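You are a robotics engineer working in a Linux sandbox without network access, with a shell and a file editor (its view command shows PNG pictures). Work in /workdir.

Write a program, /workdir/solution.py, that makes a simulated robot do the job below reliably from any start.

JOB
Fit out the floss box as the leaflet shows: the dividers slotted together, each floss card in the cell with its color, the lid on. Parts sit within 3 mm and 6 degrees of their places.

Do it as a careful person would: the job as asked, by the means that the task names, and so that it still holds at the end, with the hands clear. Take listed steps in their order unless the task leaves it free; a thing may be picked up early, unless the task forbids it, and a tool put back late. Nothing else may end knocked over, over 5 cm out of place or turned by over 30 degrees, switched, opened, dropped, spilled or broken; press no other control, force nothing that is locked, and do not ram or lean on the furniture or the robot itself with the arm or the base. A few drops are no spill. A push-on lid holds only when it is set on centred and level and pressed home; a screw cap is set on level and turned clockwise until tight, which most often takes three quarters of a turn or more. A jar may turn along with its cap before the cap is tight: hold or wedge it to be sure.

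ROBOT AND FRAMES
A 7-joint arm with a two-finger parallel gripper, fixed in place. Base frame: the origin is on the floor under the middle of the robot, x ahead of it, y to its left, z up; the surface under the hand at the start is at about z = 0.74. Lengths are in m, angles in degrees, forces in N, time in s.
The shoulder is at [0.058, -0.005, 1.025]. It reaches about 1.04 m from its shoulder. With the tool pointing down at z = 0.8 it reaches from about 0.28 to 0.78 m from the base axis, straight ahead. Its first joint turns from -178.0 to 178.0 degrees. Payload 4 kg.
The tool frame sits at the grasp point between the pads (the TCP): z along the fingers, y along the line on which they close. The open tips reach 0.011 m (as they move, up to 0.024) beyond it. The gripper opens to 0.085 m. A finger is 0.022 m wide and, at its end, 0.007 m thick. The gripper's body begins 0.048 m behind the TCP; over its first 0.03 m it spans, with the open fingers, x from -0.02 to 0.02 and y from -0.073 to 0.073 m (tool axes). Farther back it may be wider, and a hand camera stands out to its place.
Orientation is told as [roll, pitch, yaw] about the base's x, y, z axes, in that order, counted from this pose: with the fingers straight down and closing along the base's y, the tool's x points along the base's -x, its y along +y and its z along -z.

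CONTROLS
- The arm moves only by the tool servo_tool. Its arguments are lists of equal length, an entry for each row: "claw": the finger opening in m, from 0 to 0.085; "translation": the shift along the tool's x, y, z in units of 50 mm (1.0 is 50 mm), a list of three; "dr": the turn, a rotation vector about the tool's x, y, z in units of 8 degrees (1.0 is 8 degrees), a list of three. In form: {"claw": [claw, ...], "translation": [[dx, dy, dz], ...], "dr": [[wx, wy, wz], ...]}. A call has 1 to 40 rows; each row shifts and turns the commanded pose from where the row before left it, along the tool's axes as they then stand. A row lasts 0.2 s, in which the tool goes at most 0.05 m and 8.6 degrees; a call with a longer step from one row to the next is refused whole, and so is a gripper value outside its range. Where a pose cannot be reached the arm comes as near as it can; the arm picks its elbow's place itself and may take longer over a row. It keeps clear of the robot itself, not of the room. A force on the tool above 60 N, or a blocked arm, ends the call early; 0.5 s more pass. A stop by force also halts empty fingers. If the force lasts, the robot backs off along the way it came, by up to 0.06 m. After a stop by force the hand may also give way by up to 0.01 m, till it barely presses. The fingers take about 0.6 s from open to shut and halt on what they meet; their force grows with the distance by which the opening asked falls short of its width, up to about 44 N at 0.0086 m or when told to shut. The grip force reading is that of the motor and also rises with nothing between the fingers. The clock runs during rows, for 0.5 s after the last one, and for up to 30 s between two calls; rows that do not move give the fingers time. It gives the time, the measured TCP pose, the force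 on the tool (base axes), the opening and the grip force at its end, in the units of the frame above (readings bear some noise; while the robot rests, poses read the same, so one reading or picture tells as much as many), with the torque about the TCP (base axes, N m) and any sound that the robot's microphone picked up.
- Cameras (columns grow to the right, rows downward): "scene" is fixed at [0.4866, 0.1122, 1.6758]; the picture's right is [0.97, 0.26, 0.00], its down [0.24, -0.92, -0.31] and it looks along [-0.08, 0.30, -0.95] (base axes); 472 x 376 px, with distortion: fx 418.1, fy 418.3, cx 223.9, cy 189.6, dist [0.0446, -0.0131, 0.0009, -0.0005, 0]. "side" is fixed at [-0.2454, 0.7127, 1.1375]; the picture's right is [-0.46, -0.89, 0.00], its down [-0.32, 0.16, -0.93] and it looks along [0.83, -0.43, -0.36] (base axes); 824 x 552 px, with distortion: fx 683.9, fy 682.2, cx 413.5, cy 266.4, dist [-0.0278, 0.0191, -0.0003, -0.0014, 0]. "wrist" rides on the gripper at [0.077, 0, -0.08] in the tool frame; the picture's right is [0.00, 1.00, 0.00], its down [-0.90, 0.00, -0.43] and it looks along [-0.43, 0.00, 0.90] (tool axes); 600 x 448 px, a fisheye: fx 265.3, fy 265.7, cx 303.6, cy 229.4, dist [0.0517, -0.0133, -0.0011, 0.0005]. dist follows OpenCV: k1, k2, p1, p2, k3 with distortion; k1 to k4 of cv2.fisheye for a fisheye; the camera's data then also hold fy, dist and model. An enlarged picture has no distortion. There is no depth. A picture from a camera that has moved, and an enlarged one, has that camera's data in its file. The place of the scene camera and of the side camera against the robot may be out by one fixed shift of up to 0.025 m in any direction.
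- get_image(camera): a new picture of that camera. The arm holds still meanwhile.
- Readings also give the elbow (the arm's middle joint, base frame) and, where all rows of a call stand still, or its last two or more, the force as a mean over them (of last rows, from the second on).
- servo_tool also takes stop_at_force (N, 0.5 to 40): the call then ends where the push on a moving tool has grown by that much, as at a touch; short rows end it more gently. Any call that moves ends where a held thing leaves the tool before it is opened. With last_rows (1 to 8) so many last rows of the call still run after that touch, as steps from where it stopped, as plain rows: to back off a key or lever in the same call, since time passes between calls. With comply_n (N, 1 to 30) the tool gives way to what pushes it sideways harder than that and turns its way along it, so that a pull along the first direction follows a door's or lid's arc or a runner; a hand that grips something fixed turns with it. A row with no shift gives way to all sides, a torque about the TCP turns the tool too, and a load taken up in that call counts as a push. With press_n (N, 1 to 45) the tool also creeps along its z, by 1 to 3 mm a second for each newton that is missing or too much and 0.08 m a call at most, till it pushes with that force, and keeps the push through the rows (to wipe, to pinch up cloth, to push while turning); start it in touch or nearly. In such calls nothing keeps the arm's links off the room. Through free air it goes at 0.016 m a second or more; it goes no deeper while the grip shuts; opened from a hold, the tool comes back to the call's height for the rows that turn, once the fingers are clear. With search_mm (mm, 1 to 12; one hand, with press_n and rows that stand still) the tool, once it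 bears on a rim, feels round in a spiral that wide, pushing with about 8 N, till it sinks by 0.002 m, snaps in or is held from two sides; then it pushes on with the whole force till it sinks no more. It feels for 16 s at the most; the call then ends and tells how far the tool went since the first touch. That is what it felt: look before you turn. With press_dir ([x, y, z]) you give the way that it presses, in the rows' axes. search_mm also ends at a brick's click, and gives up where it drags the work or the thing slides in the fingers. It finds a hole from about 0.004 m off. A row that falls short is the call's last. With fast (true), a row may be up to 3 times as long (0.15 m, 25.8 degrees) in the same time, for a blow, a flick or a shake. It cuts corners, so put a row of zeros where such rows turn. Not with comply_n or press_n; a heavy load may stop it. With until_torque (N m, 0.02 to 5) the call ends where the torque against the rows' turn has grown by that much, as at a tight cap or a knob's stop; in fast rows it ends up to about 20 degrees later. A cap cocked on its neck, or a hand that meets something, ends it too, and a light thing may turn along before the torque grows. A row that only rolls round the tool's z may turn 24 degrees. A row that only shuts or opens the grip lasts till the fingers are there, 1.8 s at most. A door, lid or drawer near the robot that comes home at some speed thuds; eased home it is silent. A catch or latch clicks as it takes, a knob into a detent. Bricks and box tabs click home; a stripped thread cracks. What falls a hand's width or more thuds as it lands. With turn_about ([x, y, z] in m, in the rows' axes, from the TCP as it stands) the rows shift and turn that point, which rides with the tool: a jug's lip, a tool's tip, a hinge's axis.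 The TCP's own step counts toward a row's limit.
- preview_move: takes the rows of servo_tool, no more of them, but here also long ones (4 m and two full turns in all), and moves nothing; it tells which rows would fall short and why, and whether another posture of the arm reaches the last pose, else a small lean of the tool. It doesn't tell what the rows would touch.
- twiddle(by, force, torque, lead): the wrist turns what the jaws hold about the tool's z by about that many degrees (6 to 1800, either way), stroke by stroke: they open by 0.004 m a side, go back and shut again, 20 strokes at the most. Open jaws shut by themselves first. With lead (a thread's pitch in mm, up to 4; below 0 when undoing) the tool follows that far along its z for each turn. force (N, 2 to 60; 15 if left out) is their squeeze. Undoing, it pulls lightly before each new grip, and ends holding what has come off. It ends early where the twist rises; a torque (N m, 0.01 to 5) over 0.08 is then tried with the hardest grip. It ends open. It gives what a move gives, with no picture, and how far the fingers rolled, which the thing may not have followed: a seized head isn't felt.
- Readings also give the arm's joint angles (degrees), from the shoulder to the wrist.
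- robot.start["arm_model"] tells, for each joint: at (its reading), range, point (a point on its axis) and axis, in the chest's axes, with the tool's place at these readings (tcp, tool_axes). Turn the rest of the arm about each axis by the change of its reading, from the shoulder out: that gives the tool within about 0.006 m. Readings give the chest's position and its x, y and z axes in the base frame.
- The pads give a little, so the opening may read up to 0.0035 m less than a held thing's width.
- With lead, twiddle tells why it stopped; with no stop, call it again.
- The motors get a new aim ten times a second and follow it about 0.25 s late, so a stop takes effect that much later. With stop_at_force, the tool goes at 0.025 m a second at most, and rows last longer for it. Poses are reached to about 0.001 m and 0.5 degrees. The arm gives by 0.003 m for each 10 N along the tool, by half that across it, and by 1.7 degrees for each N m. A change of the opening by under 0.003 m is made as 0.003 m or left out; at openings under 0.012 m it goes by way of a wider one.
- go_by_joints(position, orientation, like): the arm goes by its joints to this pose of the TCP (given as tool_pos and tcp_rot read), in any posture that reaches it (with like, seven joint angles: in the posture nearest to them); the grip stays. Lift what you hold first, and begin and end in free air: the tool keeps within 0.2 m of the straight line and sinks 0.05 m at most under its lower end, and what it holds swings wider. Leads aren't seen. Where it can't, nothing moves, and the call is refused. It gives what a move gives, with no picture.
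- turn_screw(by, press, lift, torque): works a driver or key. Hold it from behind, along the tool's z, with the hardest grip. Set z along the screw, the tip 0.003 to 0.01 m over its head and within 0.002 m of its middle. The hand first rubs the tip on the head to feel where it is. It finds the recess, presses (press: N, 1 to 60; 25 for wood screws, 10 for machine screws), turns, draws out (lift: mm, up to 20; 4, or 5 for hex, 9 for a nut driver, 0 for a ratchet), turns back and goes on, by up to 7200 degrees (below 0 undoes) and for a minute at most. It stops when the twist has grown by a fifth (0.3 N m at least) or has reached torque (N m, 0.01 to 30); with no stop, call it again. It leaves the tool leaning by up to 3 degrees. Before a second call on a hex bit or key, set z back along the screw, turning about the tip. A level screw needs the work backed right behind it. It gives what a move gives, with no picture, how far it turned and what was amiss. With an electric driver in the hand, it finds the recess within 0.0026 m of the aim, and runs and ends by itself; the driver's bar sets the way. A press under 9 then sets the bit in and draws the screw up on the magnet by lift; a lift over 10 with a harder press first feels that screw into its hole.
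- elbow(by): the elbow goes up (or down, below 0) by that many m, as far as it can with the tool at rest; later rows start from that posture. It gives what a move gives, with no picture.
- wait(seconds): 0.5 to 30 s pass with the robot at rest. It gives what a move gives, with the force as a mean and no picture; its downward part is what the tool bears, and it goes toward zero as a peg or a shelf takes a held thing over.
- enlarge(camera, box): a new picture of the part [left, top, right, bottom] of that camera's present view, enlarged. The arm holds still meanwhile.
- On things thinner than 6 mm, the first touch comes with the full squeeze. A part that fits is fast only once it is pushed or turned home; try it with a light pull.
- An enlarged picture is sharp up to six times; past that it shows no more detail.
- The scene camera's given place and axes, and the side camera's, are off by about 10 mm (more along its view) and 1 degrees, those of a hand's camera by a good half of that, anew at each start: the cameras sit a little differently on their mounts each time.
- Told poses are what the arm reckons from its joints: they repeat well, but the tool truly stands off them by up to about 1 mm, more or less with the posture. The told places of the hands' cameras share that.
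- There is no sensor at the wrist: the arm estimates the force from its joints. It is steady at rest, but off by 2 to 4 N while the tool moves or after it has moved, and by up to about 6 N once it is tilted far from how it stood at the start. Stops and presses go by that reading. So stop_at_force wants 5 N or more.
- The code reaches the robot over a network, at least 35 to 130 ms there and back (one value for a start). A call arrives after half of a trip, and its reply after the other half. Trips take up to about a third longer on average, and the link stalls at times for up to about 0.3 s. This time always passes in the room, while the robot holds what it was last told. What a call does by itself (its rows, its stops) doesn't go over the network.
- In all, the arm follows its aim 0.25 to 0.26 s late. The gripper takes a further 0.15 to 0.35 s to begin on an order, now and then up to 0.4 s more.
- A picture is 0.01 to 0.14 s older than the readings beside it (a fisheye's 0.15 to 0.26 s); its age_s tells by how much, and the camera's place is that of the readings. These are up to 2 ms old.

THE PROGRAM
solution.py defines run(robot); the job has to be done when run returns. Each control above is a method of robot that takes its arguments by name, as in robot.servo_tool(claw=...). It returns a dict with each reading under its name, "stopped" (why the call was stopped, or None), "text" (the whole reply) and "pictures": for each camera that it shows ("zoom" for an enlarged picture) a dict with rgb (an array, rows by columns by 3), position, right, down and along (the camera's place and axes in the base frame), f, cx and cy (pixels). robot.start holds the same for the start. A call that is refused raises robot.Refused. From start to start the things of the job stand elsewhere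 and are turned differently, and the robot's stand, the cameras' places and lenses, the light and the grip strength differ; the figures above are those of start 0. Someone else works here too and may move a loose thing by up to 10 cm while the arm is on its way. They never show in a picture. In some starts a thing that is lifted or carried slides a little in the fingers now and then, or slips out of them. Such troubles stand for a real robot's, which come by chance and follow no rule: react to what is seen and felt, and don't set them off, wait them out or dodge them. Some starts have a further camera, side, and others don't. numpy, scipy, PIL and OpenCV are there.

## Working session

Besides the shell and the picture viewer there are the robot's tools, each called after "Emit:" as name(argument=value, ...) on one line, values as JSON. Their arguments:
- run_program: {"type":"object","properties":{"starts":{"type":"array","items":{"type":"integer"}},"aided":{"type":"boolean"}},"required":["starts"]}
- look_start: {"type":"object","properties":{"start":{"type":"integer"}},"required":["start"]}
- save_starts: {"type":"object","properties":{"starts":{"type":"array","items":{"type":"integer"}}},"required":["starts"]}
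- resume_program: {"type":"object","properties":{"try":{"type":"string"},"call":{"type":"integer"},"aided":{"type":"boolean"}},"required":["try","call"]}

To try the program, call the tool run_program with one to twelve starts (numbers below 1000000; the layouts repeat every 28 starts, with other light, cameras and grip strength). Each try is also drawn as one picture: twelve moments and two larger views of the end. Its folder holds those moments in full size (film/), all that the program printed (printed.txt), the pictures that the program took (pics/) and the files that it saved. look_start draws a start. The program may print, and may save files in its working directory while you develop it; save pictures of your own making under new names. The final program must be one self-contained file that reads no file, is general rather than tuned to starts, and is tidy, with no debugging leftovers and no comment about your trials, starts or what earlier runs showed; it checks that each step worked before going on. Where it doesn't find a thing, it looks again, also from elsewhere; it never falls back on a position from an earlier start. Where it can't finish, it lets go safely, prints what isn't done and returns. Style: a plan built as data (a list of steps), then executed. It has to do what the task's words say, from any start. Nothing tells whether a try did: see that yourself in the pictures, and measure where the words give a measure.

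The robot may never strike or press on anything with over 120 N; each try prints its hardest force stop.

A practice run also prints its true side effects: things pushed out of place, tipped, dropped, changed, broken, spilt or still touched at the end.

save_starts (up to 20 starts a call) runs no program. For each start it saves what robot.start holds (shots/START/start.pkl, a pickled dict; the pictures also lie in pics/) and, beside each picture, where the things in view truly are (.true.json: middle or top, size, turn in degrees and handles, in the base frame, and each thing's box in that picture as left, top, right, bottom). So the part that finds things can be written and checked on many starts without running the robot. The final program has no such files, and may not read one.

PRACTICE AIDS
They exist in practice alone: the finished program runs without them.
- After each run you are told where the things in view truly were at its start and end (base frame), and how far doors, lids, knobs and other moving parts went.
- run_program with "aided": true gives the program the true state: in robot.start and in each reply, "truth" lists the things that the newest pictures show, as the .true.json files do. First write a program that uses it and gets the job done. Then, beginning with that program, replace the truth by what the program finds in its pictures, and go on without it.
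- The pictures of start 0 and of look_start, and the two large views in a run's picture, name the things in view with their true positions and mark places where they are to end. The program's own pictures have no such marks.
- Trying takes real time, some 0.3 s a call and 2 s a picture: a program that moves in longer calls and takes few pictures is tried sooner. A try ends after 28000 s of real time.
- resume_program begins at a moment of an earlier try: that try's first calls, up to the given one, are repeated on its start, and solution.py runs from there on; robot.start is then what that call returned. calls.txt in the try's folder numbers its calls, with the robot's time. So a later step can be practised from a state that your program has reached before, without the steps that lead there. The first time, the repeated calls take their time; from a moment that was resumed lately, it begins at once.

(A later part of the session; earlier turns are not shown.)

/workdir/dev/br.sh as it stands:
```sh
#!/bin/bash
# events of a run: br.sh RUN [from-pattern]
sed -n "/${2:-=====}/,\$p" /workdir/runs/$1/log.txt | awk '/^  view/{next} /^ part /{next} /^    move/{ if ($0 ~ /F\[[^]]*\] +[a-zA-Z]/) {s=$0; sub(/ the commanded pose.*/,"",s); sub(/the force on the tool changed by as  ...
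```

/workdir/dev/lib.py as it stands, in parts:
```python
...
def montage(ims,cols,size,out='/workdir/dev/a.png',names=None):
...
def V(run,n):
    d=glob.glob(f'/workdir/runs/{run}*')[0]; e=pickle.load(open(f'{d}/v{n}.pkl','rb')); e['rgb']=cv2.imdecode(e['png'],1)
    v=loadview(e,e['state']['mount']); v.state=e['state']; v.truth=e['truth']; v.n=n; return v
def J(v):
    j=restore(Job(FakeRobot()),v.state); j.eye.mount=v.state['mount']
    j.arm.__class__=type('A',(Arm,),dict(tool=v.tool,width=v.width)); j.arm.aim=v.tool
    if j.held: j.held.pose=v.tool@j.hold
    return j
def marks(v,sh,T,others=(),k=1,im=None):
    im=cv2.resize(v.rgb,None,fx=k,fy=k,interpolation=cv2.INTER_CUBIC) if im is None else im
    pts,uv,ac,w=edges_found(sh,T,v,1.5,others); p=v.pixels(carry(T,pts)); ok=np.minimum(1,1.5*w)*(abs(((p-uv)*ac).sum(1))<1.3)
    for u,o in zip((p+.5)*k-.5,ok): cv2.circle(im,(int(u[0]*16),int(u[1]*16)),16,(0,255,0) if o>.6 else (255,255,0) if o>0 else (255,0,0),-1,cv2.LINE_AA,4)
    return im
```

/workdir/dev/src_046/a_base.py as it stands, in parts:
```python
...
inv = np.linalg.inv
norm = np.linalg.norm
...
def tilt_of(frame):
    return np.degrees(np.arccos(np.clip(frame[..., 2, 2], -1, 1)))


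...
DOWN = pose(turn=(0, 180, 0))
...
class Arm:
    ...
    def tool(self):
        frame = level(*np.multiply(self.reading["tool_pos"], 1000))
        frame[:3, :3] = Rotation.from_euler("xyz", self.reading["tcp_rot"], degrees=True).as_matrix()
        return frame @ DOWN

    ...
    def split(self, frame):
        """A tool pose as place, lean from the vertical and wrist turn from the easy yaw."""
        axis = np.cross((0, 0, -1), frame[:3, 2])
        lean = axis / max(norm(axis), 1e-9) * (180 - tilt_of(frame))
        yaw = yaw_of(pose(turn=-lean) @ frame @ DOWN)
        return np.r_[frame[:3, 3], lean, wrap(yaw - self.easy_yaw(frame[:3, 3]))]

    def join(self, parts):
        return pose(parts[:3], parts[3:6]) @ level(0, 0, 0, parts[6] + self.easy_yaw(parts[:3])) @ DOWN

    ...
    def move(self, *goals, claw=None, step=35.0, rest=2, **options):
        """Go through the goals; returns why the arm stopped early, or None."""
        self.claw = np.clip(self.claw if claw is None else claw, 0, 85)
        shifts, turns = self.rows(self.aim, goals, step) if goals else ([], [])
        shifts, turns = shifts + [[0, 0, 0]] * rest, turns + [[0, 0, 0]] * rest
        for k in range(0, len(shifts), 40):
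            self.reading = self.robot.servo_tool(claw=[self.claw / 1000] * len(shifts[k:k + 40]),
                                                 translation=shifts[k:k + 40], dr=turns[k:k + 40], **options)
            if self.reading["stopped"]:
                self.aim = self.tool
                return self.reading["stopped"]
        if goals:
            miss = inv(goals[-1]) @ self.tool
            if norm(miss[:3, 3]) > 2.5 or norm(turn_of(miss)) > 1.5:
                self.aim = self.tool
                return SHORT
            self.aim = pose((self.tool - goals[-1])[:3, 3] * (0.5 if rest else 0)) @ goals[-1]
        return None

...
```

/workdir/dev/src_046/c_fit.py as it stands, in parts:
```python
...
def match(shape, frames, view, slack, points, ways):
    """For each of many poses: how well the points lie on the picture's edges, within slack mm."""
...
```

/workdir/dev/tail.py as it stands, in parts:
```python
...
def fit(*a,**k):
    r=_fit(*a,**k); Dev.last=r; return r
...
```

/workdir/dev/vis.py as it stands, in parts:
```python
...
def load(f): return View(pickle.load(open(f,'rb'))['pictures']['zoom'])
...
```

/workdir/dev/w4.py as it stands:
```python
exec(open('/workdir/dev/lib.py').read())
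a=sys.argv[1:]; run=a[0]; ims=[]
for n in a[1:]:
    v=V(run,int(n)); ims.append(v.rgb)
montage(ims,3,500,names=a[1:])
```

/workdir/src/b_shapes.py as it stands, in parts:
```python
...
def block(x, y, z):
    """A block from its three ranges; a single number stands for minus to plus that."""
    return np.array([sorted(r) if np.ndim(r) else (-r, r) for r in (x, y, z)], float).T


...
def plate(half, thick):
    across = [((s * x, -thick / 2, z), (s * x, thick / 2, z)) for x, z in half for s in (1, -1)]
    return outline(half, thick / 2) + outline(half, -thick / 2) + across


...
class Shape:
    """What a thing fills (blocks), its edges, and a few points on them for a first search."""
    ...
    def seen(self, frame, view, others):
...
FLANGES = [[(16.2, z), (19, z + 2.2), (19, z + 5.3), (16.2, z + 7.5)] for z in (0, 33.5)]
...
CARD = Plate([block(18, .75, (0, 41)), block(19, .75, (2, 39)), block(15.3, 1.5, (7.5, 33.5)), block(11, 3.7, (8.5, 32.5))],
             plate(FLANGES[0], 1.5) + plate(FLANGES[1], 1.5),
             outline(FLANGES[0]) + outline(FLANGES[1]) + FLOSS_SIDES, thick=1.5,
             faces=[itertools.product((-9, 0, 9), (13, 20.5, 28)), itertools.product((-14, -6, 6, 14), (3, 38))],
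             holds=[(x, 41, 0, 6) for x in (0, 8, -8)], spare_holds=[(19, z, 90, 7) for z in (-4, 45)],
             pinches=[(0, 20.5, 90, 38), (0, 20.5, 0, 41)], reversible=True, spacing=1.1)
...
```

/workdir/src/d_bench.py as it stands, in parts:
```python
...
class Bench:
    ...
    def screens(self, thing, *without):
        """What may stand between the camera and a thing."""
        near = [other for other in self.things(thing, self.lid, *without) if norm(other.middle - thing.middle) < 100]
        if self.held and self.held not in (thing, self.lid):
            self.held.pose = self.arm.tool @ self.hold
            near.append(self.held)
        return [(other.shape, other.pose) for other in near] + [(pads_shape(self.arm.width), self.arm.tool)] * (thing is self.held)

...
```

Emit:
resume_program(try="052_start23", call=182, aided=true)

```text
start 23: the program ran to its end; ended at 713 s after 288 calls; force stops 0; side effects: none; picture: runs/055_start23/film.png
truly, at the start (base frame, m): floss box middle [0.524, 0.494, 0.758], turned 44.0 degrees; comb strip middle [0.666, 0.184, 0.762], turned 45.0 degrees; comb strip middle [0.696, 0.154, 0.762], turned 45.0 degrees; tab divider middle [0.546, 0.305, 0.769], turned -45.0 degrees; tab divider middle [0.576, 0.275, 0.769], turned -45.0 degrees; tab divider middle [0.605, 0.245, 0.769], turned -45.0 degrees; tab divider middle [0.635, 0.215, 0.769], turned -45.0 degrees; floss card middle [0.372, 0.639, 0.77], turned -45.0 degrees; floss card middle [0.273, 0.604, 0.77], turned -45.0 degrees; floss card middle [0.437, 0.574, 0.77], turned -45.0 degrees; floss card middle [0.307, 0.704, 0.77], turned -45.0 degrees; floss card middle [0.338, 0.539, 0.77], turned -45.0 degrees; floss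 card middle [0.305, 0.572, 0.77], turned -45.0 degrees; floss card middle [0.405, 0.606, 0.77], turned -45.0 degrees; floss card middle [0.37, 0.507, 0.77], turned -45.0 degrees; floss card middle [0.34, 0.671, 0.77], turned -45.0 degrees
truly, at the end (base frame, m): floss box middle [0.525, 0.494, 0.758], turned 43.0 degrees; comb strip middle [0.518, 0.502, 0.76], turned 43.0 degrees; comb strip middle [0.532, 0.487, 0.76], turned 43.0 degrees; tab divider middle [0.544, 0.512, 0.767], turned 44.0 degrees; tab divider middle [0.531, 0.5, 0.767], turned 43.0 degrees; tab divider middle [0.518, 0.489, 0.767], turned 43.0 degrees; tab divider middle [0.506, 0.477, 0.767], turned 44.0 degrees; floss card middle [0.372, 0.639, 0.77], turned -45.0 degrees; floss card middle [0.273, 0.604, 0.77], turned -45.0 degrees; floss card middle [0.437, 0.574, 0.77], turned -45.0 degrees; floss card middle [0.307, 0.704, 0.77], turned -45.0 degrees; floss card middle [0.527, 0.542, 0.769], turned -136.0 degrees; floss card middle [0.305, 0.572, 0.77], turned -45.0 degrees; floss card middle [0.405, 0.606, 0.77], turned -45.0 degrees; floss card middle [0.37, 0.507, 0.77], turned -45.0 degrees; floss card middle [0.34, 0.671, 0.77], turned -45.0 degrees
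```

```bash
cd /workdir; grep -E "^res|Trace|Error" runs/055_start23/log.txt | sort -s -k2,2| cut -c1-450
```

```text
res 2.6 -0/0 F+1/6 w1.9 +1/6 w2.4 +1/4 w2.4 -1/5 w2.4 -1/0
res 2.6 -1/2 w1.9 -0/0
res 2.6 -0/2 F+1/4 w1.9 +0/0
res 2.6 +0/0 F-1/6 w2.4 +0/0
res 2.6 +0/0 F+1/4 w1.9 -1/5 w2.4 +0/0
res 2.6 +0/0 F-1/5 w1.9 -1/5 w1.9 +0/0
res 2.6 +1/5 w1.9 -0/0
res 2.6 -1/4 w1.9 -1/4 w1.9 -1/4 w2.4 -0/0
res 2.6 +1/6 w1.9 +1/7 w3.2 +1/6 w3.2 -0/0
res 2.6 +1/5 w1.9 -0/0
res 2.6 -1/4 w1.9 +0/0
res 3.2 +0/0 F+1/5 w3.5 -1/5 w2.7 +0/0
res 3.2 -0/0 F-1/4 w4.1 +1/6 w2.7 +0/0
res 3.2 -1/4 w3.5 -1/2 w2.7 +1/5 w3.2 +0/0
res 3.2 +1/3 w4.1 -1/7 w2.4 -1/5 w2.4 +0/0
res 3.2 -1/5 w4.1 -0/0
res 3.2 +0/0 F-1/5 w2.7 +0/0
res 3.2 -0/0 F+1/5 w2.4 +0/0
res 3.2 +1/5 w4.1 +0/0
res 3.2 -0/0 F+1/6 w2.7 -1/3 w3.5 +1/7 w3.2 -1/3 w2.4 +1/6
res 3.2 -1/2 w4.1 +1/8 w1.9 +1/7 w3.5 -0/0
res 3.2 -0/0 F+1/5 w4.1 -1/6 w2.7 -1/4 w3.2 -1/3 w2.7 -1/5
```

```bash
cd /workdir; dev/br.sh 052_start26 | grep -vE "^ (felt|box|lid )|tipped|lid hold|stopped in row [0-9]+: touch|UNWIND|^  TILT" | sed -E 's/ [0-9.]+\/[0-9.]+\*?//g; s/ cpu [0-9]+//' | cut -c1-140 | sed -n 5,75p
```

```text
===== tab dividers call 77
=== tab divider call 77
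=== tab divider call 98
=== tab divider call 119
 move c127 t222.2 [557.7 326.4 840. ] [ 0.  -0.4  0.  17.3] e[ 23.2 -40.1  -7.2] w0.0 j[-13  69  12  62  10] F[-2.4, -2.4, 1.1] stopped in r
TROUBLE the tab divider slipped out
 search tab divider 3 v43 at [557.8 326.3] 1.18 [586.3 278.7 757.4] y22.3 t90.2 ERR[-0.4 -1.9 -0.6] ty83.0 tt90
 shelves tab divider call 140
 take tab divider w20 lean 12 cost 42 claw 36 scoop False
TROUBLE the fingers missed the tab divider
 search tab divider 3 v48 at [593.6 261.1] 1.17 [587.8 280.1 757.2] y22.2 t90.6 ERR[-0.1 -1.5 -1. ] ty-163.0 tt90
 shelves tab divider call 156
 take tab divider w20 lean 13 cost 52 claw 36 scoop False
TROUBLE the fingers missed the tab divider
 search tab divider 3 v53 at [594.9 262.5] 1.17 [588.1 280.9 757.2] y22.0 t90.4 ERR[ 0.1 -1.7 -1. ] ty-173.0 tt90
 shelves tab divider call 172
 take tab divider w20 lean 12 cost 61 claw 36 scoop False
TROUBLE the fingers missed the tab divider
 search tab divider 3 v58 at [595.1 263.3] 1.20 [588.6 282.5 757.1] y23.6 t90.2 ERR[ 0.1 -0.9 -1. ] ty-169.0 tt90
 push tab divider call 184
 search tab divider 3 v61 at [586.7 260.4] 1.19 [579.3 278.1 759.9] y18.4 t100.8 ERR[ 0.5 -1.1 -0.7] ty135.0 tt101
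 shelves tab divider call 199
 make_room tab divider call 199
 push tab divider call 199
 search tab divider 3 v66 at [576.6 256.5] 1.19 [570.2 271.6 760.7] y18.9 t102.4 ERR[ 0.6 -1.5 -0.4] ty135.0 tt102
 shelves tab divider call 214
 make_room tab divider call 214
 push tab divider call 214
 search tab divider 3 v71 at [568.9 250.4] 1.22 [560.8 266.5 757.4] y25.1 t90.1 ERR[-0.1 -1.7 -0.6] ty135.0 tt90
 shelves tab divider call 229
 take tab divider w20 lean 12 cost 42 claw 36 scoop False
TROUBLE the fingers missed the tab divider
 search tab divider 3 v76 at [568.9 249.3] 1.24 [561.  267.2 757.2] y27.2 t90.0 ERR[ 0.7 -1.7 -0.8] ty135.0 tt90
 shelves tab divider call 245
 take tab divider w20 lean 12 cost 42 claw 36 scoop False
TROUBLE the fingers missed the tab divider
 search tab divider 3 v81 at [569.7 250.3] 1.20 [560.6 268.7 757.4] y30.9 t90.0 ERR[ 0.3 -1.6 -0.6] ty135.0 tt90
 shelves tab divider call 261
 take tab divider w20 lean 12 cost 54 claw 36 scoop False
TROUBLE the fingers missed the tab divider
 search tab divider 3 v86 at [570.3 252.4] 1.22 [560.6 269.3 757.6] y31.8 t89.8 ERR[ 0.5 -0.9 -0.4] ty135.0 tt90
 push tab divider call 273
 search tab divider 3 v89 at [578.5 258.3] 1.20 [568.7 274.8 757.4] y32.0 t89.7 ERR[-0.4 -1.3 -0.5] ty137.0 tt90
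 shelves tab divider call 288
 take tab divider w20 lean 12 cost 42 claw 36 scoop False
TROUBLE the fingers missed the tab divider
 search tab divider 3 v94 at [578.6 258.7] 1.17 [568.6 274.9 757.2] y33.9 t90.5 ERR[ 0.1 -0.9 -0.9] ty137.0 tt90
 shelves tab divider call 304
 take tab divider w20 lean 12 cost 49 claw 36 scoop False
TROUBLE the fingers missed the tab divider
 search tab divider 3 v99 at [579.1 259.1] 1.32 [609.  276.7 788. ] y-146.8 t162.8 ERR[-0.2 -1.3 -0.1] ty99.0 tt162
 take tab divider w4 lean 11 cost 12 claw 16 scoop True
 put_down tab divider call 320
 move c322 t669.4 [758.9 186.5 784.2] [ 44.3 -23.8   0.  -43.5] e[-0.4 -1.1  3.1] w4.1 j[-54  73   9  24 -20] F[-1.5, -2.0, 5.2] it fell sho
 move c324 t672.6 [753.4 176.  791.1] [ 43.9 -23.8   0.  -42.7] e[ 0.3  0.3 -3.3] w13.9 j[-54  75   9  24 -20] F[1.7, -2.3, 0.5] it fell sho
 move c326 t676.3 [ 752.4  175.4 1000.5] [  8.6  -4.7   0.  -42.9] e[ -1.   -0.6 -39.5] w13.9 j[-25   2  17 104 -42] F[-1.0, -2.6, 1.8] it f
 search tab divider 3 v102 at [770.4 211.7] 1.28 [760.1 190.2 751.1] y154.6 t89.4 ERR[ 0.1 -1.6 -0.7] ty-132.0 tt90
 shelves tab divider call 337
 take tab divider w38 lean 12 cost -2 claw 54 scoop False
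 search tab divider 3 v107 at [674.6 384.8] 1.34 [686.7 370.  784.2] y-137.5 t89.9 ERR[-0.1 -2.  -0.8] ty-27.0 tt90
 take tab divider w4 lean 50 cost 50 claw 19 scoop False
 put_down tab divider call 355
 move c357 t765.1 [768.4 211.2 805.1] [  3.1 -11.4   0.    0.4] e[1.8 0.6 4.3] w4.1 j[-29  44  31  62 -12] F[-1.3, -1.8, 5.2] it fell short 
 move c359 t768.1 [764.4 210.6 817.5] [  3.3 -11.5   0.    0.4] e[-0.8  0.3 -3.3] w13.9 j[-30  45  31  63 -12] F[-1.2, -1.2, -1.4] it fell s
 take tab divider w4 lean 12 cost 12 claw 16 scoop False
 EASE failed
=== tab divider call 388
 take tab divider w4 lean 1 cost 1 claw 16 scoop False
===== first row of cards call 417
=== teal card call 417
=== green card call 436
```

```bash
cd /workdir; grep -A4 "take tab divider w20" runs/052_start26/log.txt | grep -E "move|take" | sed 's/ j\[[^]]*\]//' | cut -c1-130 | head -16; python dev/w4.py 052_start26 43 48 99
```

```text
 take tab divider w20 lean 12 cost 42 claw 36 scoop False
    move c141 t273.7 [604.6 234.8 800.7] [11.4  4.4  0.  88.8] e[ 0.5 -0.7 -0.2] w36.0 F[-2.4, -1.2, 1.3]  
    move c142 t275.5 [602.9 240.2 780. ] [11.3  4.3  0.  88.2] e[0.6 0.4 0.6] w36.0 F[-0.9, -2.9, 2.0]  
    move c143 t276.6 [603.3 240.5 782.3] [11.3  4.2  0.  88.2] e w0.0 F[-2.0, -3.3, 6.2]  
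 take tab divider w20 lean 13 cost 52 claw 36 scoop False
    move c157 t304.8 [605.1 236.2 799.9] [ 11.5   4.7   0.  -91.6] e[-0.3 -0.3 -0.4] w36.0 F[-0.6, -1.5, 0.3]  
    move c158 t306.8 [604.  240.4 779.9] [ 11.4   4.6   0.  -92. ] e[ 0.4 -0.6  1. ] w36.0 F[0.1, -4.0, 3.5]  
    move c159 t308.1 [603.4 240.9 782.1] [ 11.6   4.5   0.  -92. ] e w0.0 F[-1.5, -3.9, 5.3]  
 take tab divider w20 lean 12 cost 61 claw 36 scoop False
    move c173 t336.2 [604.7 237.  800.7] [ 11.3   4.3   0.  -91.9] e[-0.8 -0.5  0.2] w36.0 F[-2.0, -2.1, -0.3]  
    move c174 t338.0 [604.3 241.6 779.9] [ 11.3   4.3   0.  -92.2] e[ 0.6 -0.3  0.9] w36.0 F[-0.3, -2.1, 2.8]  
    move c175 t339.2 [605.8 241.6 781.7] [ 11.4   4.2   0.  -92.2] e w0.0 F[-1.4, -2.5, 6.0]  
 take tab divider w20 lean 12 cost 42 claw 36 scoop False
    move c230 t458.8 [580.3 224.2 801.3] [ 10.8   4.9   0.  -88.7] e[-0.2 -0.   0.3] w36.8 F[-0.6, -2.5, 0.1]  
    move c231 t460.6 [578. 228. 780.] [ 10.8   4.9   0.  -89.1] e[-0.6 -0.4  0.5] w36.8 F[-1.0, -2.1, 1.4]  
    move c232 t462.0 [579.1 227.6 780.7] [ 10.7   4.9   0.  -89.1] e w0.0 F[-1.5, -2.4, 2.3]  
```

View /workdir/dev/a.png

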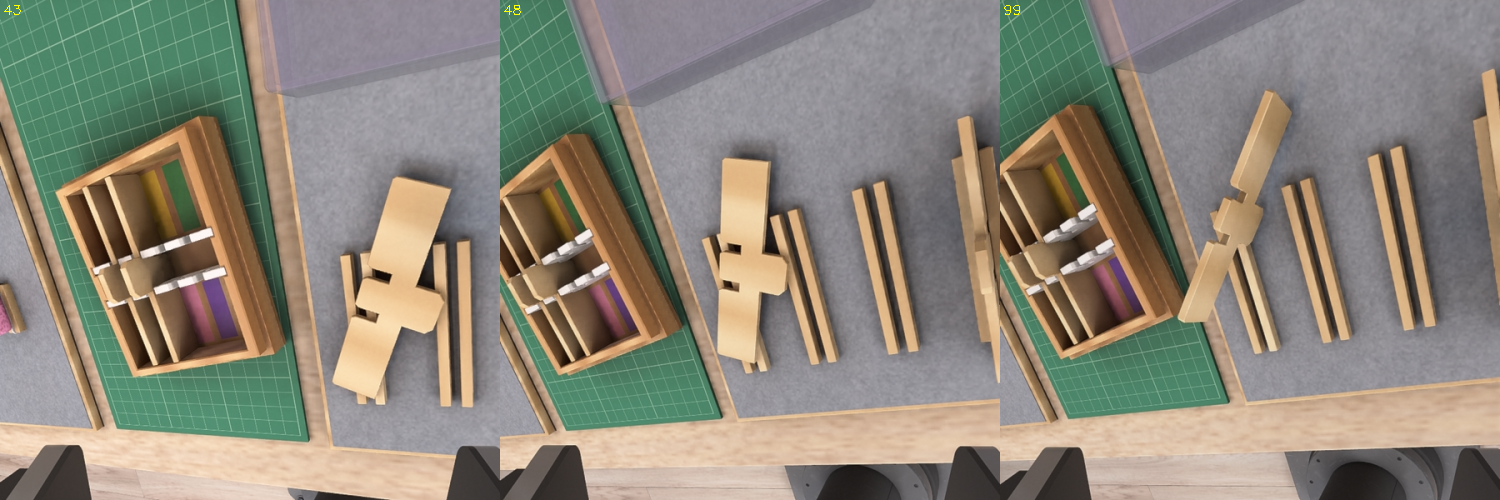

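```bash
cd /workdir; dev/br.sh 052_start26 "=== teal card call 417" | grep -vE "^ (felt|box|lid )|tipped|lid hold|stopped in row [0-9]+: touch|UNWIND" | sed -E 's/ [0-9.]+\/[0-9.]+\*?//g; s/ cpu [0-9]+//; s/servo_tool//' | cut -c1-140 | sed -n 1,60p
```

```text
=== teal card call 417
=== green card call 436
 take green card w1.5 lean 6 cost 7 claw 16 scoop False
=== yellow card call 455
=== orange card call 474
  TILT c488  ora +0.7/2 yel +2.3/9
=== red card call 493
  TILT c507  ora -0.1/0
 make_room yellow card call 518
  TILT c525  ora +0.7/2
 put_down orange card call 525
 make_room yellow card call 533
 put_down teal card call 540
 make_room yellow card call 548
 put_down red card call 555
 make_room yellow card call 563
TROUBLE there is no room to take the yellow card
 make_room yellow card call 569
TROUBLE there is no room to take the yellow card
 make_room yellow card call 575
TROUBLE there is no room to take the yellow card
 make_room yellow card call 581
TROUBLE there is no room to take the yellow card
=== teal card call 589
  TILT c603  tea +0.5/2
=== red card call 608
  TILT c622  red +1.7/5 tea +0.3/0
  TILT c634  red -1.1/2
=== orange card call 639
  refit orange card v[199, 200] q0.37 False [422.  518.3 749.7] y-124.4 t0.9 d[1.9 1.6 0. ][0.9 0.  0.4] ERR[-18.2  11.7  16.2] ty115.0 tt90
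 search orange card 7 v203 at [421.8 520.7] 1.35 [423.8 519.6 753.7] y55.0 t90.1 ERR[ 0.6 -1.1 -0.3] ty115.0 tt90
 shelves orange card call 653
 take orange card w41 lean 12 cost 5 claw 57 scoop False
 search orange card 7 v208 at [676.2 384.2] 1.38 [662.9 399.9 786.1] y41.1 t89.5 ERR[ 0.3 -1.6 -0.7] ty-65.0 tt90
 take orange card w1.5 lean 50 cost 81 claw 16.5 scoop False
  TILT c678  red -0.2/0 ora +0.2/180
 make_room yellow card call 685
 put_down orange card call 692
 make_room yellow card call 700
 put_down teal card call 707
 move c709 t1324.7 [643.3 296.7 808. ] [-0.1  0.2  0.  -0.2] e[0.1 0.1 4.5] w1.7 j[-22  52  21  70 -10] F[-3.3, -2.2, 7.2] it fell short 
 move c712 t1329.1 [643.1 296.5 811.7] [-0.   0.1  0.  -0.1] e[-0.2 -0.2 -4.3] w8.1 j[-22  52  21  70 -10] F[-2.3, -2.5, -0.7] it fell short
 make_room yellow card call 715
 put_down red card call 722
 make_room yellow card call 730
TROUBLE there is no room to take the yellow card
 make_room yellow card call 736
TROUBLE there is no room to take the yellow card
 make_room yellow card call 742
TROUBLE there is no room to take the yellow card
 make_room yellow card call 748
TROUBLE there is no room to take the yellow card
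=== teal card call 756
=== red card call 775
=== orange card call 794
 make_room yellow card call 815
 put_down orange card call 822
 make_room yellow card call 830
 put_down teal card call 837
 make_room yellow card call 845
```

```bash
cd /workdir; cat > dev/w1.py <<'EOF'
exec(open('/workdir/dev/lib.py').read())
ims=[];names=[]
for run,n in (('052_start23',87),('052_start23',58),('052_start19',64)):
    v=V(run,n); j=J(v); p=j.held
    f,q=fit(p.shape,p.pose,[v],(1.2, 0.6, 5, 0.5, 2, 0.5),j.screens(p),rounds=5)
    ims.append(marks(v,p.shape,f,j.screens(p),k=1)); names.append(f'{n} {q:.2f}')
montage(ims,3,500,names=names)
EOF
python dev/w1.py; grep -hE "^  refit \w+ card v\[[0-9]+\] " runs/052*/log.txt runs/047*/log.txt | awk '{print substr($5,2,3)}' | sort | uniq -c | tr '\n' ' '; grep -E "^  refit \w+ card v\[[0-9]+\] " runs/052*/log.txt runs/047*/log.txt runs/04[0-6]*/log.txt| grep -vE "tt(0|1|2|178|179|180)$" | sed 's/runs\///; s/\/log.txt: *refit//; s/ \[[^]]*\] y[-0-9.]*//' | cut -c1-140 | head -24
```

```text
      5 0.5       5 0.6      18 0.7     115 0.8     101 0.9 052_start11 blue card v[97] q0.91 True t0.1 d[-0.1 -0.1 -0.9][-0.1  0.   0.1] ERR none near
052_start19 green card v[64] q0.90 True t0.3 d[0.  0.3 0.8][-0.1  0.2 -0.1] ERR[-0.6 -1.4 -1.2] ty-48.0 tt3
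052_start19 green card v[65] q0.87 True t0.0 d[0.1 0.  0.3][-0.  -0.1 -0. ] ERR[-0.9 -1.4 -0.7] ty-48.0 tt3
052_start19 green card v[67] q0.88 True t0.1 d[-0.   0.   0.1][ 0. -0. -0.] ERR[-0.2 -1.  -0.6] ty-48.0 tt3
052_start19 green card v[68] q0.86 True t0.2 d[ 0.1 -0.   0.2][-0.  -0.2 -0. ] ERR[-0.9 -1.4 -0.5] ty-47.0 tt3
052_start19 green card v[70] q0.88 True t0.1 d[-0.1  0.   0.1][ 0.   0.1 -0. ] ERR[ 0.1 -1.1  0.5] ty-47.0 tt3
052_start19 green card v[71] q0.83 True t0.1 d[-0.1 -0.1 -0. ][-0.   0.1  0. ] ERR[-0.7 -0.8  0.3] ty-46.0 tt3
052_start19 green card v[97] q0.59 False t0.7 d[0.4 0.1 1.7][-0.2  0.8 -0. ] ERR[1.1 0.4 0.7] ty134.0 tt175
052_start19 green card v[97] q0.61 True t4.7 d[-1.1  0.1 -1.4][-0.2  4.8 -0. ] ERR[ 0.7 -0.2 -0.8] ty134.0 tt175
052_start19 blue card v[145] q0.88 True t0.2 d[-0.1  0.4 -0.7][ 0.   0.  -0.1] ERR none near
052_start19 purple card v[176] q0.82 True t0.2 d[0.4 0.3 4.9][-0.2  0.2 -0.1] ERR[1.2 0.3 3.2] ty-46.0 tt4
052_start19 red card v[318] q0.86 True t1.0 d[-0.1  0.1  0.6][-0.3  1.  -0. ] ERR[ 1.  -0.5  1.2] ty134.0 tt177
052_start19 teal card v[352] q0.85 True t0.7 d[0.1 0.4 4.8][-0.1  0.6 -0.1] ERR[1.  0.4 3.6] ty-45.0 tt3
052_start19 green card v[414] q0.85 True t0.1 d[0.3 0.2 3. ][-0.2 -0.1 -0.1] ERR[-0.7 -1.   2.4] ty-46.0 tt176
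052_start19 green card v[415] q0.82 True t0.4 d[ 0.1 -0.1 -0.8][-0.1 -0.3 -0. ] ERR[-1.4 -1.   1.2] ty-46.0 tt176
052_start19 green card v[417] q0.92 True t0.1 d[0.1 0.1 0.9][-0.1 -0.1 -0. ] ERR[-0.9 -1.5  2.3] ty-45.0 tt177
052_start19 green card v[418] q0.88 True t0.2 d[-0.1 -0.1 -0.1][-0.   0.1  0. ] ERR[-1.4 -1.3  2.6] ty-45.0 tt177
052_start19 green card v[420] q0.89 True t0.1 d[ 0.1  0.  -0. ][-0.  -0.2 -0. ] ERR[-0.9 -0.8  2.2] ty-45.0 tt177
052_start19 green card v[421] q0.88 True t0.2 d[-0.1 -0.1  0.1][-0.   0.1 -0. ] ERR[-0.5 -1.   2.4] ty-46.0 tt177
052_start19 green card v[447] q0.81 True t1.0 d[0.2 0.4 1.1][ 0.   0.9 -0.1] ERR[ 0.7 -0.2  0.5] ty134.0 tt177
052_start19 teal card v[461] q0.85 True t0.6 d[0.3 0.2 1.1][-0.2  0.5 -0. ] ERR[ 0.2 -0.5  1.2] ty-46.0 tt3
052_start19 pink card v[515] q0.70 True t0.6 d[0.3 0.3 1.2][-0.1  0.6 -0.1] ERR[1.1 0.4 1.1] ty-44.0 tt3
052_start19 teal card v[540] q0.90 True t0.5 d[0.1 0.3 3.9][-0.2  0.5 -0.1] ERR[1.9 0.3 3.8] ty-45.0 tt4
052_start19 pink card v[584] q0.81 True t0.9 d[-0.   0.   0.8][-0.2  0.9  0. ] ERR[0.4 0.4 0.8] ty-45.0 tt3
```

View /workdir/dev/a.png

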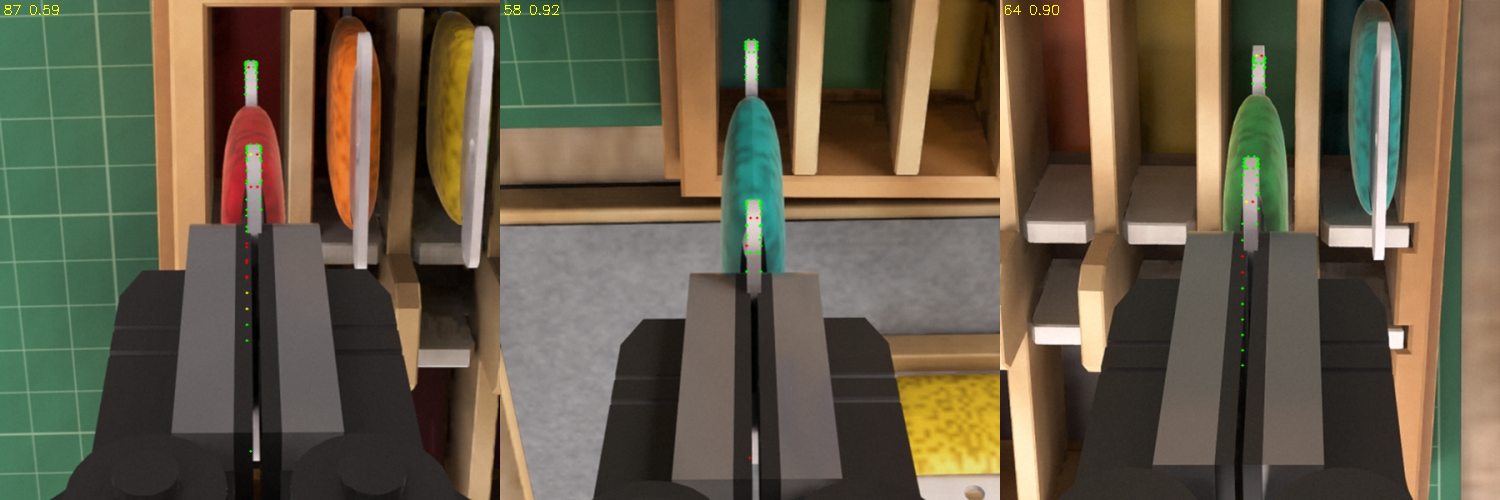

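```bash
cd /workdir; sed -n 1,49p src/c_fit.py; cat > dev/h1.py <<'EOF'
exec(open('/workdir/dev/lib.py').read())
import re
cases=[]
for d in sorted(glob.glob('/workdir/runs/052*')+glob.glob('/workdir/runs/047*')+glob.glob('/workdir/runs/044*')+glob.glob('/workdir/runs/045_start11')):
    run=d.split('/')[-1]; k=0; seen=set()
    for l in open(d+'/log.txt'):
        m=re.match(r'  refit (\w+) card v\[(\d+)\] q(\S+) .*ERR(\[.*\]) ty\S+ tt(\d+)',l)
        if not m or m[2] in seen: continue
        seen.add(m[2]); t=int(m[5]); t=min(t,180-t); k+=1
        if t>=2 or k%4==0 or float(m[3])<.7: cases.append((run,int(m[2]),t))
pickle.dump(cases,open('/workdir/dev/held.pkl','wb')); print(len(cases),np.bincount([c[2] for c in cases]))
EOF
python dev/h1.py
```

```text
# ---------------------------------------------------------------- fitting shapes to pictures

def match(shape, frames, view, slack, points, ways):
    """For each of many poses: how well the points lie on the picture's edges, within slack mm."""
    maps = view.edges(shape.faint, int(np.clip(round(slack / view.grain(frames[0, :3, 3])), 1, 14)))
    scores = []
    for chunk in np.array_split(frames, 1 + len(frames) * len(points) // 300000):
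        uv, ahead = np.split(view.pixels(carry(chunk, np.vstack([points, points + ways]))), 2, axis=1)
        way = np.arctan2(ahead[..., 0] - uv[..., 0], uv[..., 1] - ahead[..., 1]) * (WAYS / np.pi)
        inside = view.shows(uv)
        u, v = np.moveaxis(np.where(inside[..., None], uv + 0.5, 0).astype(int), -1, 0)
        scores.append(np.where(inside, maps[np.round(way).astype(int) % WAYS, v, u], 50).sum(1) / 255)
    return np.concatenate(scores)


def nudged(shape, frame, by):
    """The pose shifted along and turned about the shape's own axes, at its middle."""
    return frame @ pose(shape.middle + by[..., :3], by[..., 3:]) @ pose(-shape.middle)


def edge_offsets(view, faint, points, ways, reach):
    """Where the strongest edge lies across each point, to a fraction of a pixel."""
    uv = view.pixels(points)
    along = view.pixels(points + 0.1 * ways) - uv
    along /= norm(along, axis=1, keepdims=True) + 1e-9
    across = along[:, ::-1] * (-1, 1)
    ticks = np.arange(-reach - 1, reach + 1.01, 0.5)
    line = uv[:, None] + across[:, None] * ticks[:, None]
    profile = sum(sample(view.tones(faint), line + k * along[:, None]) for k in (-2, -1, 0, 1, 2)) / 5
    slope = norm(profile[:, 2:] - profile[:, :-2], axis=2)
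    best = slope[:, 1:-1].argmax(1) + 1
    a, b, c = (slope[np.arange(len(best)), best + k] for k in (-1, 0, 1))
    offset = ticks[best + 1] + 0.25 * (a - c) / np.minimum(a - 2 * b + c, -1e-9)
    weight = ((b >= a) & (b >= c) & (b > 0.015)) * b / (b + 0.03)
    return uv + across * offset[:, None], across, weight


def edges_found(shape, frame, view, reach, others=()):
    """The shape's visible points and the edges found near them; very fine pixels count for less."""
    keep = shape.seen(frame, view, others)
    keep[0] |= not keep.any()
    points, ways = shape.points[keep], shape.ways[keep] @ frame[:3, :3].T
    scale = max(1.0, 0.28 / view.grain(frame[:3, 3]))
    uv, across, weight = edge_offsets(view, shape.faint, carry(frame, points), ways, reach * scale)
    return points, uv, across / scale, weight


129 [35  6 16 42 19  7  0  0  1  0  0  1  0  1  1]
```

```bash
cd /workdir; cat > dev/h2.py <<'EOF'
exec(open('/workdir/dev/lib.py').read())
cases=pickle.load(open('/workdir/dev/held.pkl','rb'))
def pads_shape(claw): return Shape([block(12, (side * (claw / 2 - 1), side * 12), (-14, 24)) for side in (1, -1)])
def ends(rep):
    tips=[((s*x,-.75,z),(s*x,.75,z)) for x,z in (FLANGES[0][1],FLANGES[1][1]) for s in (1,-1)]
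    S=Shape(CARD.blocks,plate(FLANGES[0],1.5)+plate(FLANGES[1],1.5)+rep*tips,spacing=1.1,lengthwise=2); S.middle=np.array([0,0,38.]); return S
data=[]
for run,n,t in cases:
    v=V(run,n); j=J(v); p=j.held
    if not p or tilt_of(DOWN@j.hold)>30: continue
    c=min((x for x in v.truth if x['name']=='floss card'),key=lambda x:norm(np.multiply(x['centre'],1000)-p.middle))
    data.append((run,n,t,v,j.screens(p),p.pose,np.multiply(c['centre'],1000)))
def test(name,S,spread,**k):
    r=[]
    for run,n,t,v,sc,T,c in data:
        f,q=fit(S,T,[v],spread,sc,rounds=5,**k); e=inv(f)@np.r_[c,1]-np.r_[CARD.middle,1]
        r.append((t,tilt_of(f)-t,e[0]*np.sign(f[:3,0]@v.tool[:3,0]),e[2],q))
    r=np.array(r)
    for lo,hi in ((0,1),(2,5),(6,30)):
        s=r[(r[:,0]>=lo)&(r[:,0]<=hi)]
        print(name,(lo,hi),len(s),'tilt',s[:,1].mean().round(2),s[:,1].std().round(2),'bad',(abs(s[:,1])>2).sum(),'x',s[:,2].mean().round(2),s[:,2].std().round(2),'z',s[:,3].mean().round(2),s[:,3].std().round(2),'q',np.percentile(s[:,4],[0,5,50]))
    return r
if __name__=='__main__':
    test('old',CARD,(1.2,.6,5,.5,2,.5))
    test('e0',ends(0),(1,.6,4,.5,6,.5))
    test('e4',ends(4),(1,.6,4,.5,6,.5))
    test('e4n',ends(4),(1,.6,4,.5,6,.5),tries=2000)
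EOF
time python dev/h2.py
```

```text
bash: 11544 Killed                     python dev/h2.py

real	3m43.382s
user	0m29.582s
sys	1m6.845s
```

```bash
cd /workdir; cat > dev/h2.py <<'EOF'
exec(open('/workdir/dev/lib.py').read())
cases=pickle.load(open('/workdir/dev/held.pkl','rb'))
def pads_shape(claw): return Shape([block(12, (side * (claw / 2 - 1), side * 12), (-14, 24)) for side in (1, -1)])
def ends(rep):
    tips=[((s*x,-.75,z),(s*x,.75,z)) for x,z in (FLANGES[0][1],FLANGES[1][1]) for s in (1,-1)]
    S=Shape(CARD.blocks,plate(FLANGES[0],1.5)+plate(FLANGES[1],1.5)+rep*tips,spacing=1.1,lengthwise=2); S.middle=np.array([0,0,38.]); return S
def test(variants):
    R={k:[] for k in variants}
    for run,n,t in cases:
        v=V(run,n); j=J(v); p=j.held
        if not p or tilt_of(DOWN@j.hold)>30: continue
        c=np.multiply(min((x for x in v.truth if x['name']=='floss card'),key=lambda x:norm(np.multiply(x['centre'],1000)-p.middle))['centre'],1000)
        for name,(S,spread,k) in variants.items():
            f,q=fit(S,p.pose,[v],spread,j.screens(p),rounds=5,**k); e=inv(f)@np.r_[c,1]-np.r_[CARD.middle,1]
            R[name].append((t,tilt_of(f)-t,e[0]*np.sign(f[:3,0]@v.tool[:3,0]),e[2],q,int(run[:3]),int(run.split('t')[-1]),n))
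    for name,r in R.items():
        r=np.array(r)
        for lo,hi in ((0,1),(2,5),(6,30)):
            s=r[(r[:,0]>=lo)&(r[:,0]<=hi)]
            if len(s): print(name,(lo,hi),len(s),'tilt',s[:,1].mean().round(2),s[:,1].std().round(2),'bad',(abs(s[:,1])>2).sum(),'x',s[:,2].mean().round(2),s[:,2].std().round(2),'z',s[:,3].mean().round(2),s[:,3].std().round(2),'q',np.percentile(s[:,4],[0,5,50]))
    return R
if __name__=='__main__':
    R=test({'old':(CARD,(1.2,.6,5,.5,2,.5),{}),'e0':(ends(0),(1,.6,4,.5,6,.5),{}),'e4':(ends(4),(1,.6,4,.5,6,.5),{}),'e4n':(ends(4),(1,.6,4,.5,6,.5),dict(tries=2000))})
    pickle.dump(R,open('/workdir/dev/h2.pkl','wb'))
EOF
time python dev/h2.py
```

```text
old (0, 1) 40 tilt 0.1 0.38 bad 0 x 0.23 0.58 z -0.08 0.68 q [0.86 0.86 0.92]
old (2, 5) 84 tilt -2.65 0.97 bad 64 x 0.31 1.28 z -0.8 2.11 q [0.47 0.72 0.87]
old (6, 30) 4 tilt -11.11 2.21 bad 4 x 0.3 1.75 z -18.3 5.92 q [0.5  0.53 0.75]
e0 (0, 1) 40 tilt 0.19 0.39 bad 0 x 0.24 0.58 z -0.1 0.77 q [0.66 0.86 0.91]
e0 (2, 5) 84 tilt -1.24 1.38 bad 23 x 0.23 1.07 z -0.31 1.77 q [0.43 0.72 0.9 ]
e0 (6, 30) 4 tilt -8.06 2.99 bad 4 x 2.53 2.99 z -17.71 5.46 q [0.54 0.55 0.71]
e4 (0, 1) 40 tilt 0.13 0.4 bad 0 x 0.25 0.56 z -0.06 0.67 q [0.85 0.9  0.93]
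e4 (2, 5) 84 tilt -0.75 1.46 bad 17 x 0.34 1.02 z -0.58 1.74 q [0.66 0.81 0.92]
e4 (6, 30) 4 tilt -7.76 3.22 bad 4 x 2.71 3.07 z -17.62 5.47 q [0.65 0.66 0.74]
e4n (0, 1) 40 tilt 0.13 0.4 bad 0 x 0.25 0.56 z -0.06 0.67 q [0.86 0.9  0.93]
e4n (2, 5) 84 tilt -0.73 1.45 bad 16 x 0.35 1.02 z -0.62 1.76 q [0.64 0.83 0.92]
e4n (6, 30) 4 tilt -7.76 3.22 bad 4 x 2.72 3.06 z -17.62 5.46 q [0.65 0.66 0.75]
real	0m48.468s
user	0m54.317s
sys	0m3.975s
```

```bash
cd /workdir; cat > dev/h3.py <<'EOF'
__name__='x'; exec(open('/workdir/dev/h2.py').read())
R=np.array(pickle.load(open('/workdir/dev/h2.pkl','rb'))['e4'])
bad=R[abs(R[:,1])>2]; print(bad)
ims=[];names=[]; S=ends(4)
for r in bad[[0,3,7,10,13,-1]]:
    v=V(f'{int(r[5]):03d}_start{int(r[6])}',int(r[7])); j=J(v); p=j.held
    f,q=fit(S,p.pose,[v],(1,.6,4,.5,6,.5),j.screens(p),rounds=5)
    ims.append(marks(v,S,f,j.screens(p),k=1)); names.append(f'{r[5:]} {q:.2f} t{r[0]}')
montage(ims,3,450,names=names)
EOF
python dev/h3.py
```

```text
[[   3.     -2.46    0.92   -0.27    0.78   52.     19.     71.  ]
 [   3.     -2.93   -1.01    0.1     0.81   52.     19.    831.  ]
 [  14.     -8.74    4.87  -21.04    0.69   52.     19.    970.  ]
 [  11.     -6.34    5.2   -20.98    0.98   52.     19.    973.  ]
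 [   8.     -3.61    3.22  -20.3     0.65   52.     19.    976.  ]
 [  13.    -12.37   -2.45   -8.16    0.79   52.     19.   1003.  ]
 [   5.     -4.66    2.42   -1.33    0.91   52.     19.   1024.  ]
 [   5.     -4.86    2.56   -1.61    0.89   52.     19.   1030.  ]
 [   5.     -4.61    2.25   -1.32    0.9    52.     19.   1033.  ]
 [   5.     -4.59    2.6    -1.7     0.9    52.     19.   1036.  ]
 [   5.     -4.33    3.13   -0.64    0.94   52.     19.   1042.  ]
 [   4.     -3.54    2.69   -0.86    0.94   52.     19.   1045.  ]
 [   4.     -3.39    2.51   -0.78    0.91   52.     19.   1048.  ]
 [   4.     -3.4     2.01   -1.7     0.9    52.     19.   1054.  ]
 [   4.     -3.59    2.4    -1.95    0.9    52.     19.   1057.  ]
 [   3.     -2.28    1.77   -1.24    0.92   52.     19.   1060.  ]
 [   3.     -2.04    1.36   -2.99    0.9    52.     19.   1105.  ]
 [   3.     -2.65    0.57   -3.08    0.92   52.     19.   1108.  ]
 [   3.     -2.33    0.71   -3.62    0.9    52.     19.   1111.  ]
 [   3.     -2.34    0.55   -2.41    0.89   52.     19.   1185.  ]
 [   3.     -2.53    0.94   -2.96    0.92   52.     19.   1191.  ]]
```

View /workdir/dev/a.png

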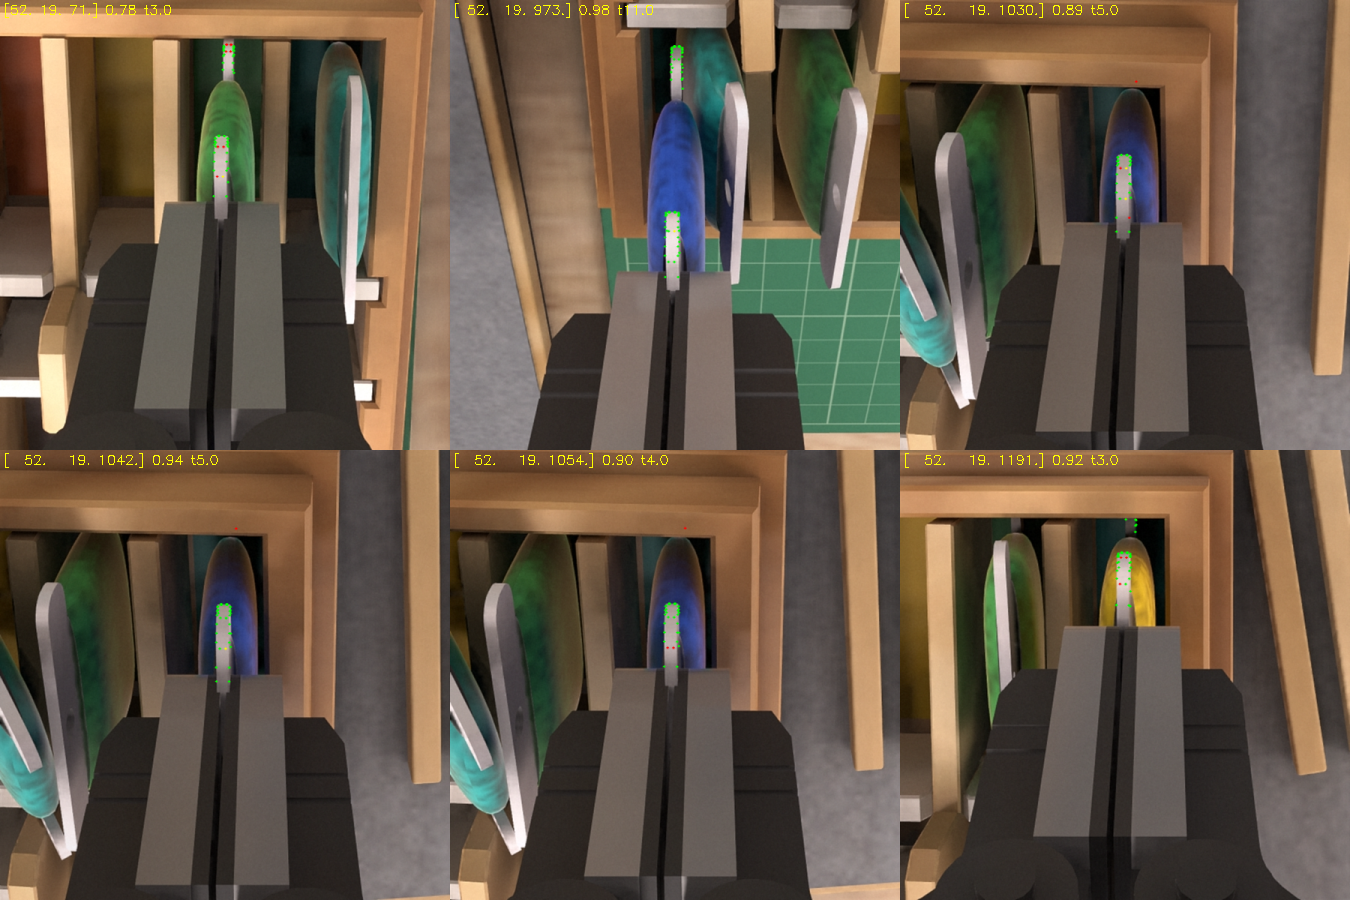

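```bash
cd /workdir; cat > dev/t1.py <<'EOF'
import re,glob,sys
X={'red':(-34,1),'ora':(-17,1),'yel':(0,1),'gre':(17,1),'tea':(34,1),'blu':(34,-1),'pur':(17,-1),'pin':(0,-1),'gry':(-17,-1),'bla':(-34,-1)}
ds=[d for p in sys.argv[1:] for d in sorted(glob.glob(f'/workdir/runs/{p}*'))]
for d in ds:
    L=open(d+'/log.txt').read().split('\n'); tilt={}; cur=None; out=[]; rel=0; pw=0
    for i,l in enumerate(L):
        m=re.match(r' take (\w+)',l)
        if m: cur='gry' if m[1]=='grey' else m[1][:3]
        m=re.match(r'    move c(\d+) .* w([\d.]+) ',l)
        if m:
            if int(m[1])>800: break
            if pw<2 and 6<float(m[2])<9: rel+=1
            pw=float(m[2])
        m=re.match(r'  TILT c(\d+) \w+ (.*)',l)
        if not m: continue
        for nm,off,t in re.findall(r'(\w+) ([-+][\d.]+)/(\d+)',m[2]):
            t=min(int(t),180-int(t))
            if nm in X and nm!=cur and t>=3 and tilt.get(nm,0)<3:
                mv=re.match(r'    move c\d+ t\S+ \[ *\S+ +\S+ +(\S+?) *\].* w([\d.]+) ',L[i+1])
                rel_=f'{X[cur][0]-X[nm][0]:+d}{"" if X[cur][1]==X[nm][1] else "x"}' if cur in X else ''
                out.append(f"{nm}{off}/{t} by {cur}{rel_} w{pw}>{mv[2] if mv else '?'} z{mv[1] if mv else ''}")
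            tilt[nm]=t
    print(d[-11:],'releases',rel,' | '.join(out))
EOF
python dev/t1.py 044 045_start11 047 052
```

```text
044_start11 releases 0 
044_start12 releases 11 tea+2.2/7 by bla-68x w1.6>7.6 z809.6 | gry-3.2/8 by pin+17 w1.6>6.0 z810.7 | gry+1.8/10 by lid w20.0>20.0 z828.3
044_start16 releases 42 pur+2.4/12 by bla-51 w0.0>0.0 z816.3 | pin-2.3/8 by pur+17 w0.0>0.0 z811.1
044_start21 releases 17 gre+2.4/6 by yel-17 w1.6>6.0 z811.2
045_start11 releases 0 
047_start11 releases 16 
047_start14 releases 10 tea+1.9/7 by gre-17 w1.5>7.0 z811.8
047_start19 releases 1 
047_start20 releases 4 yel-2.6/7 by ora-17 w1.7>5.9 z811.7
052_start11 releases 10 
052_start19 releases 21 gre+2.5/3 by yel-17 w1.6>8.1 z811.1 | gry-1.8/6 by bla-17 w1.6>8.1 z811.7
052_start23 releases 13 
052_start24 releases 11 
052_start26 releases 25 yel+2.3/9 by ora-17 w1.7>8.1 z810.7
052_start27 releases 13 
```

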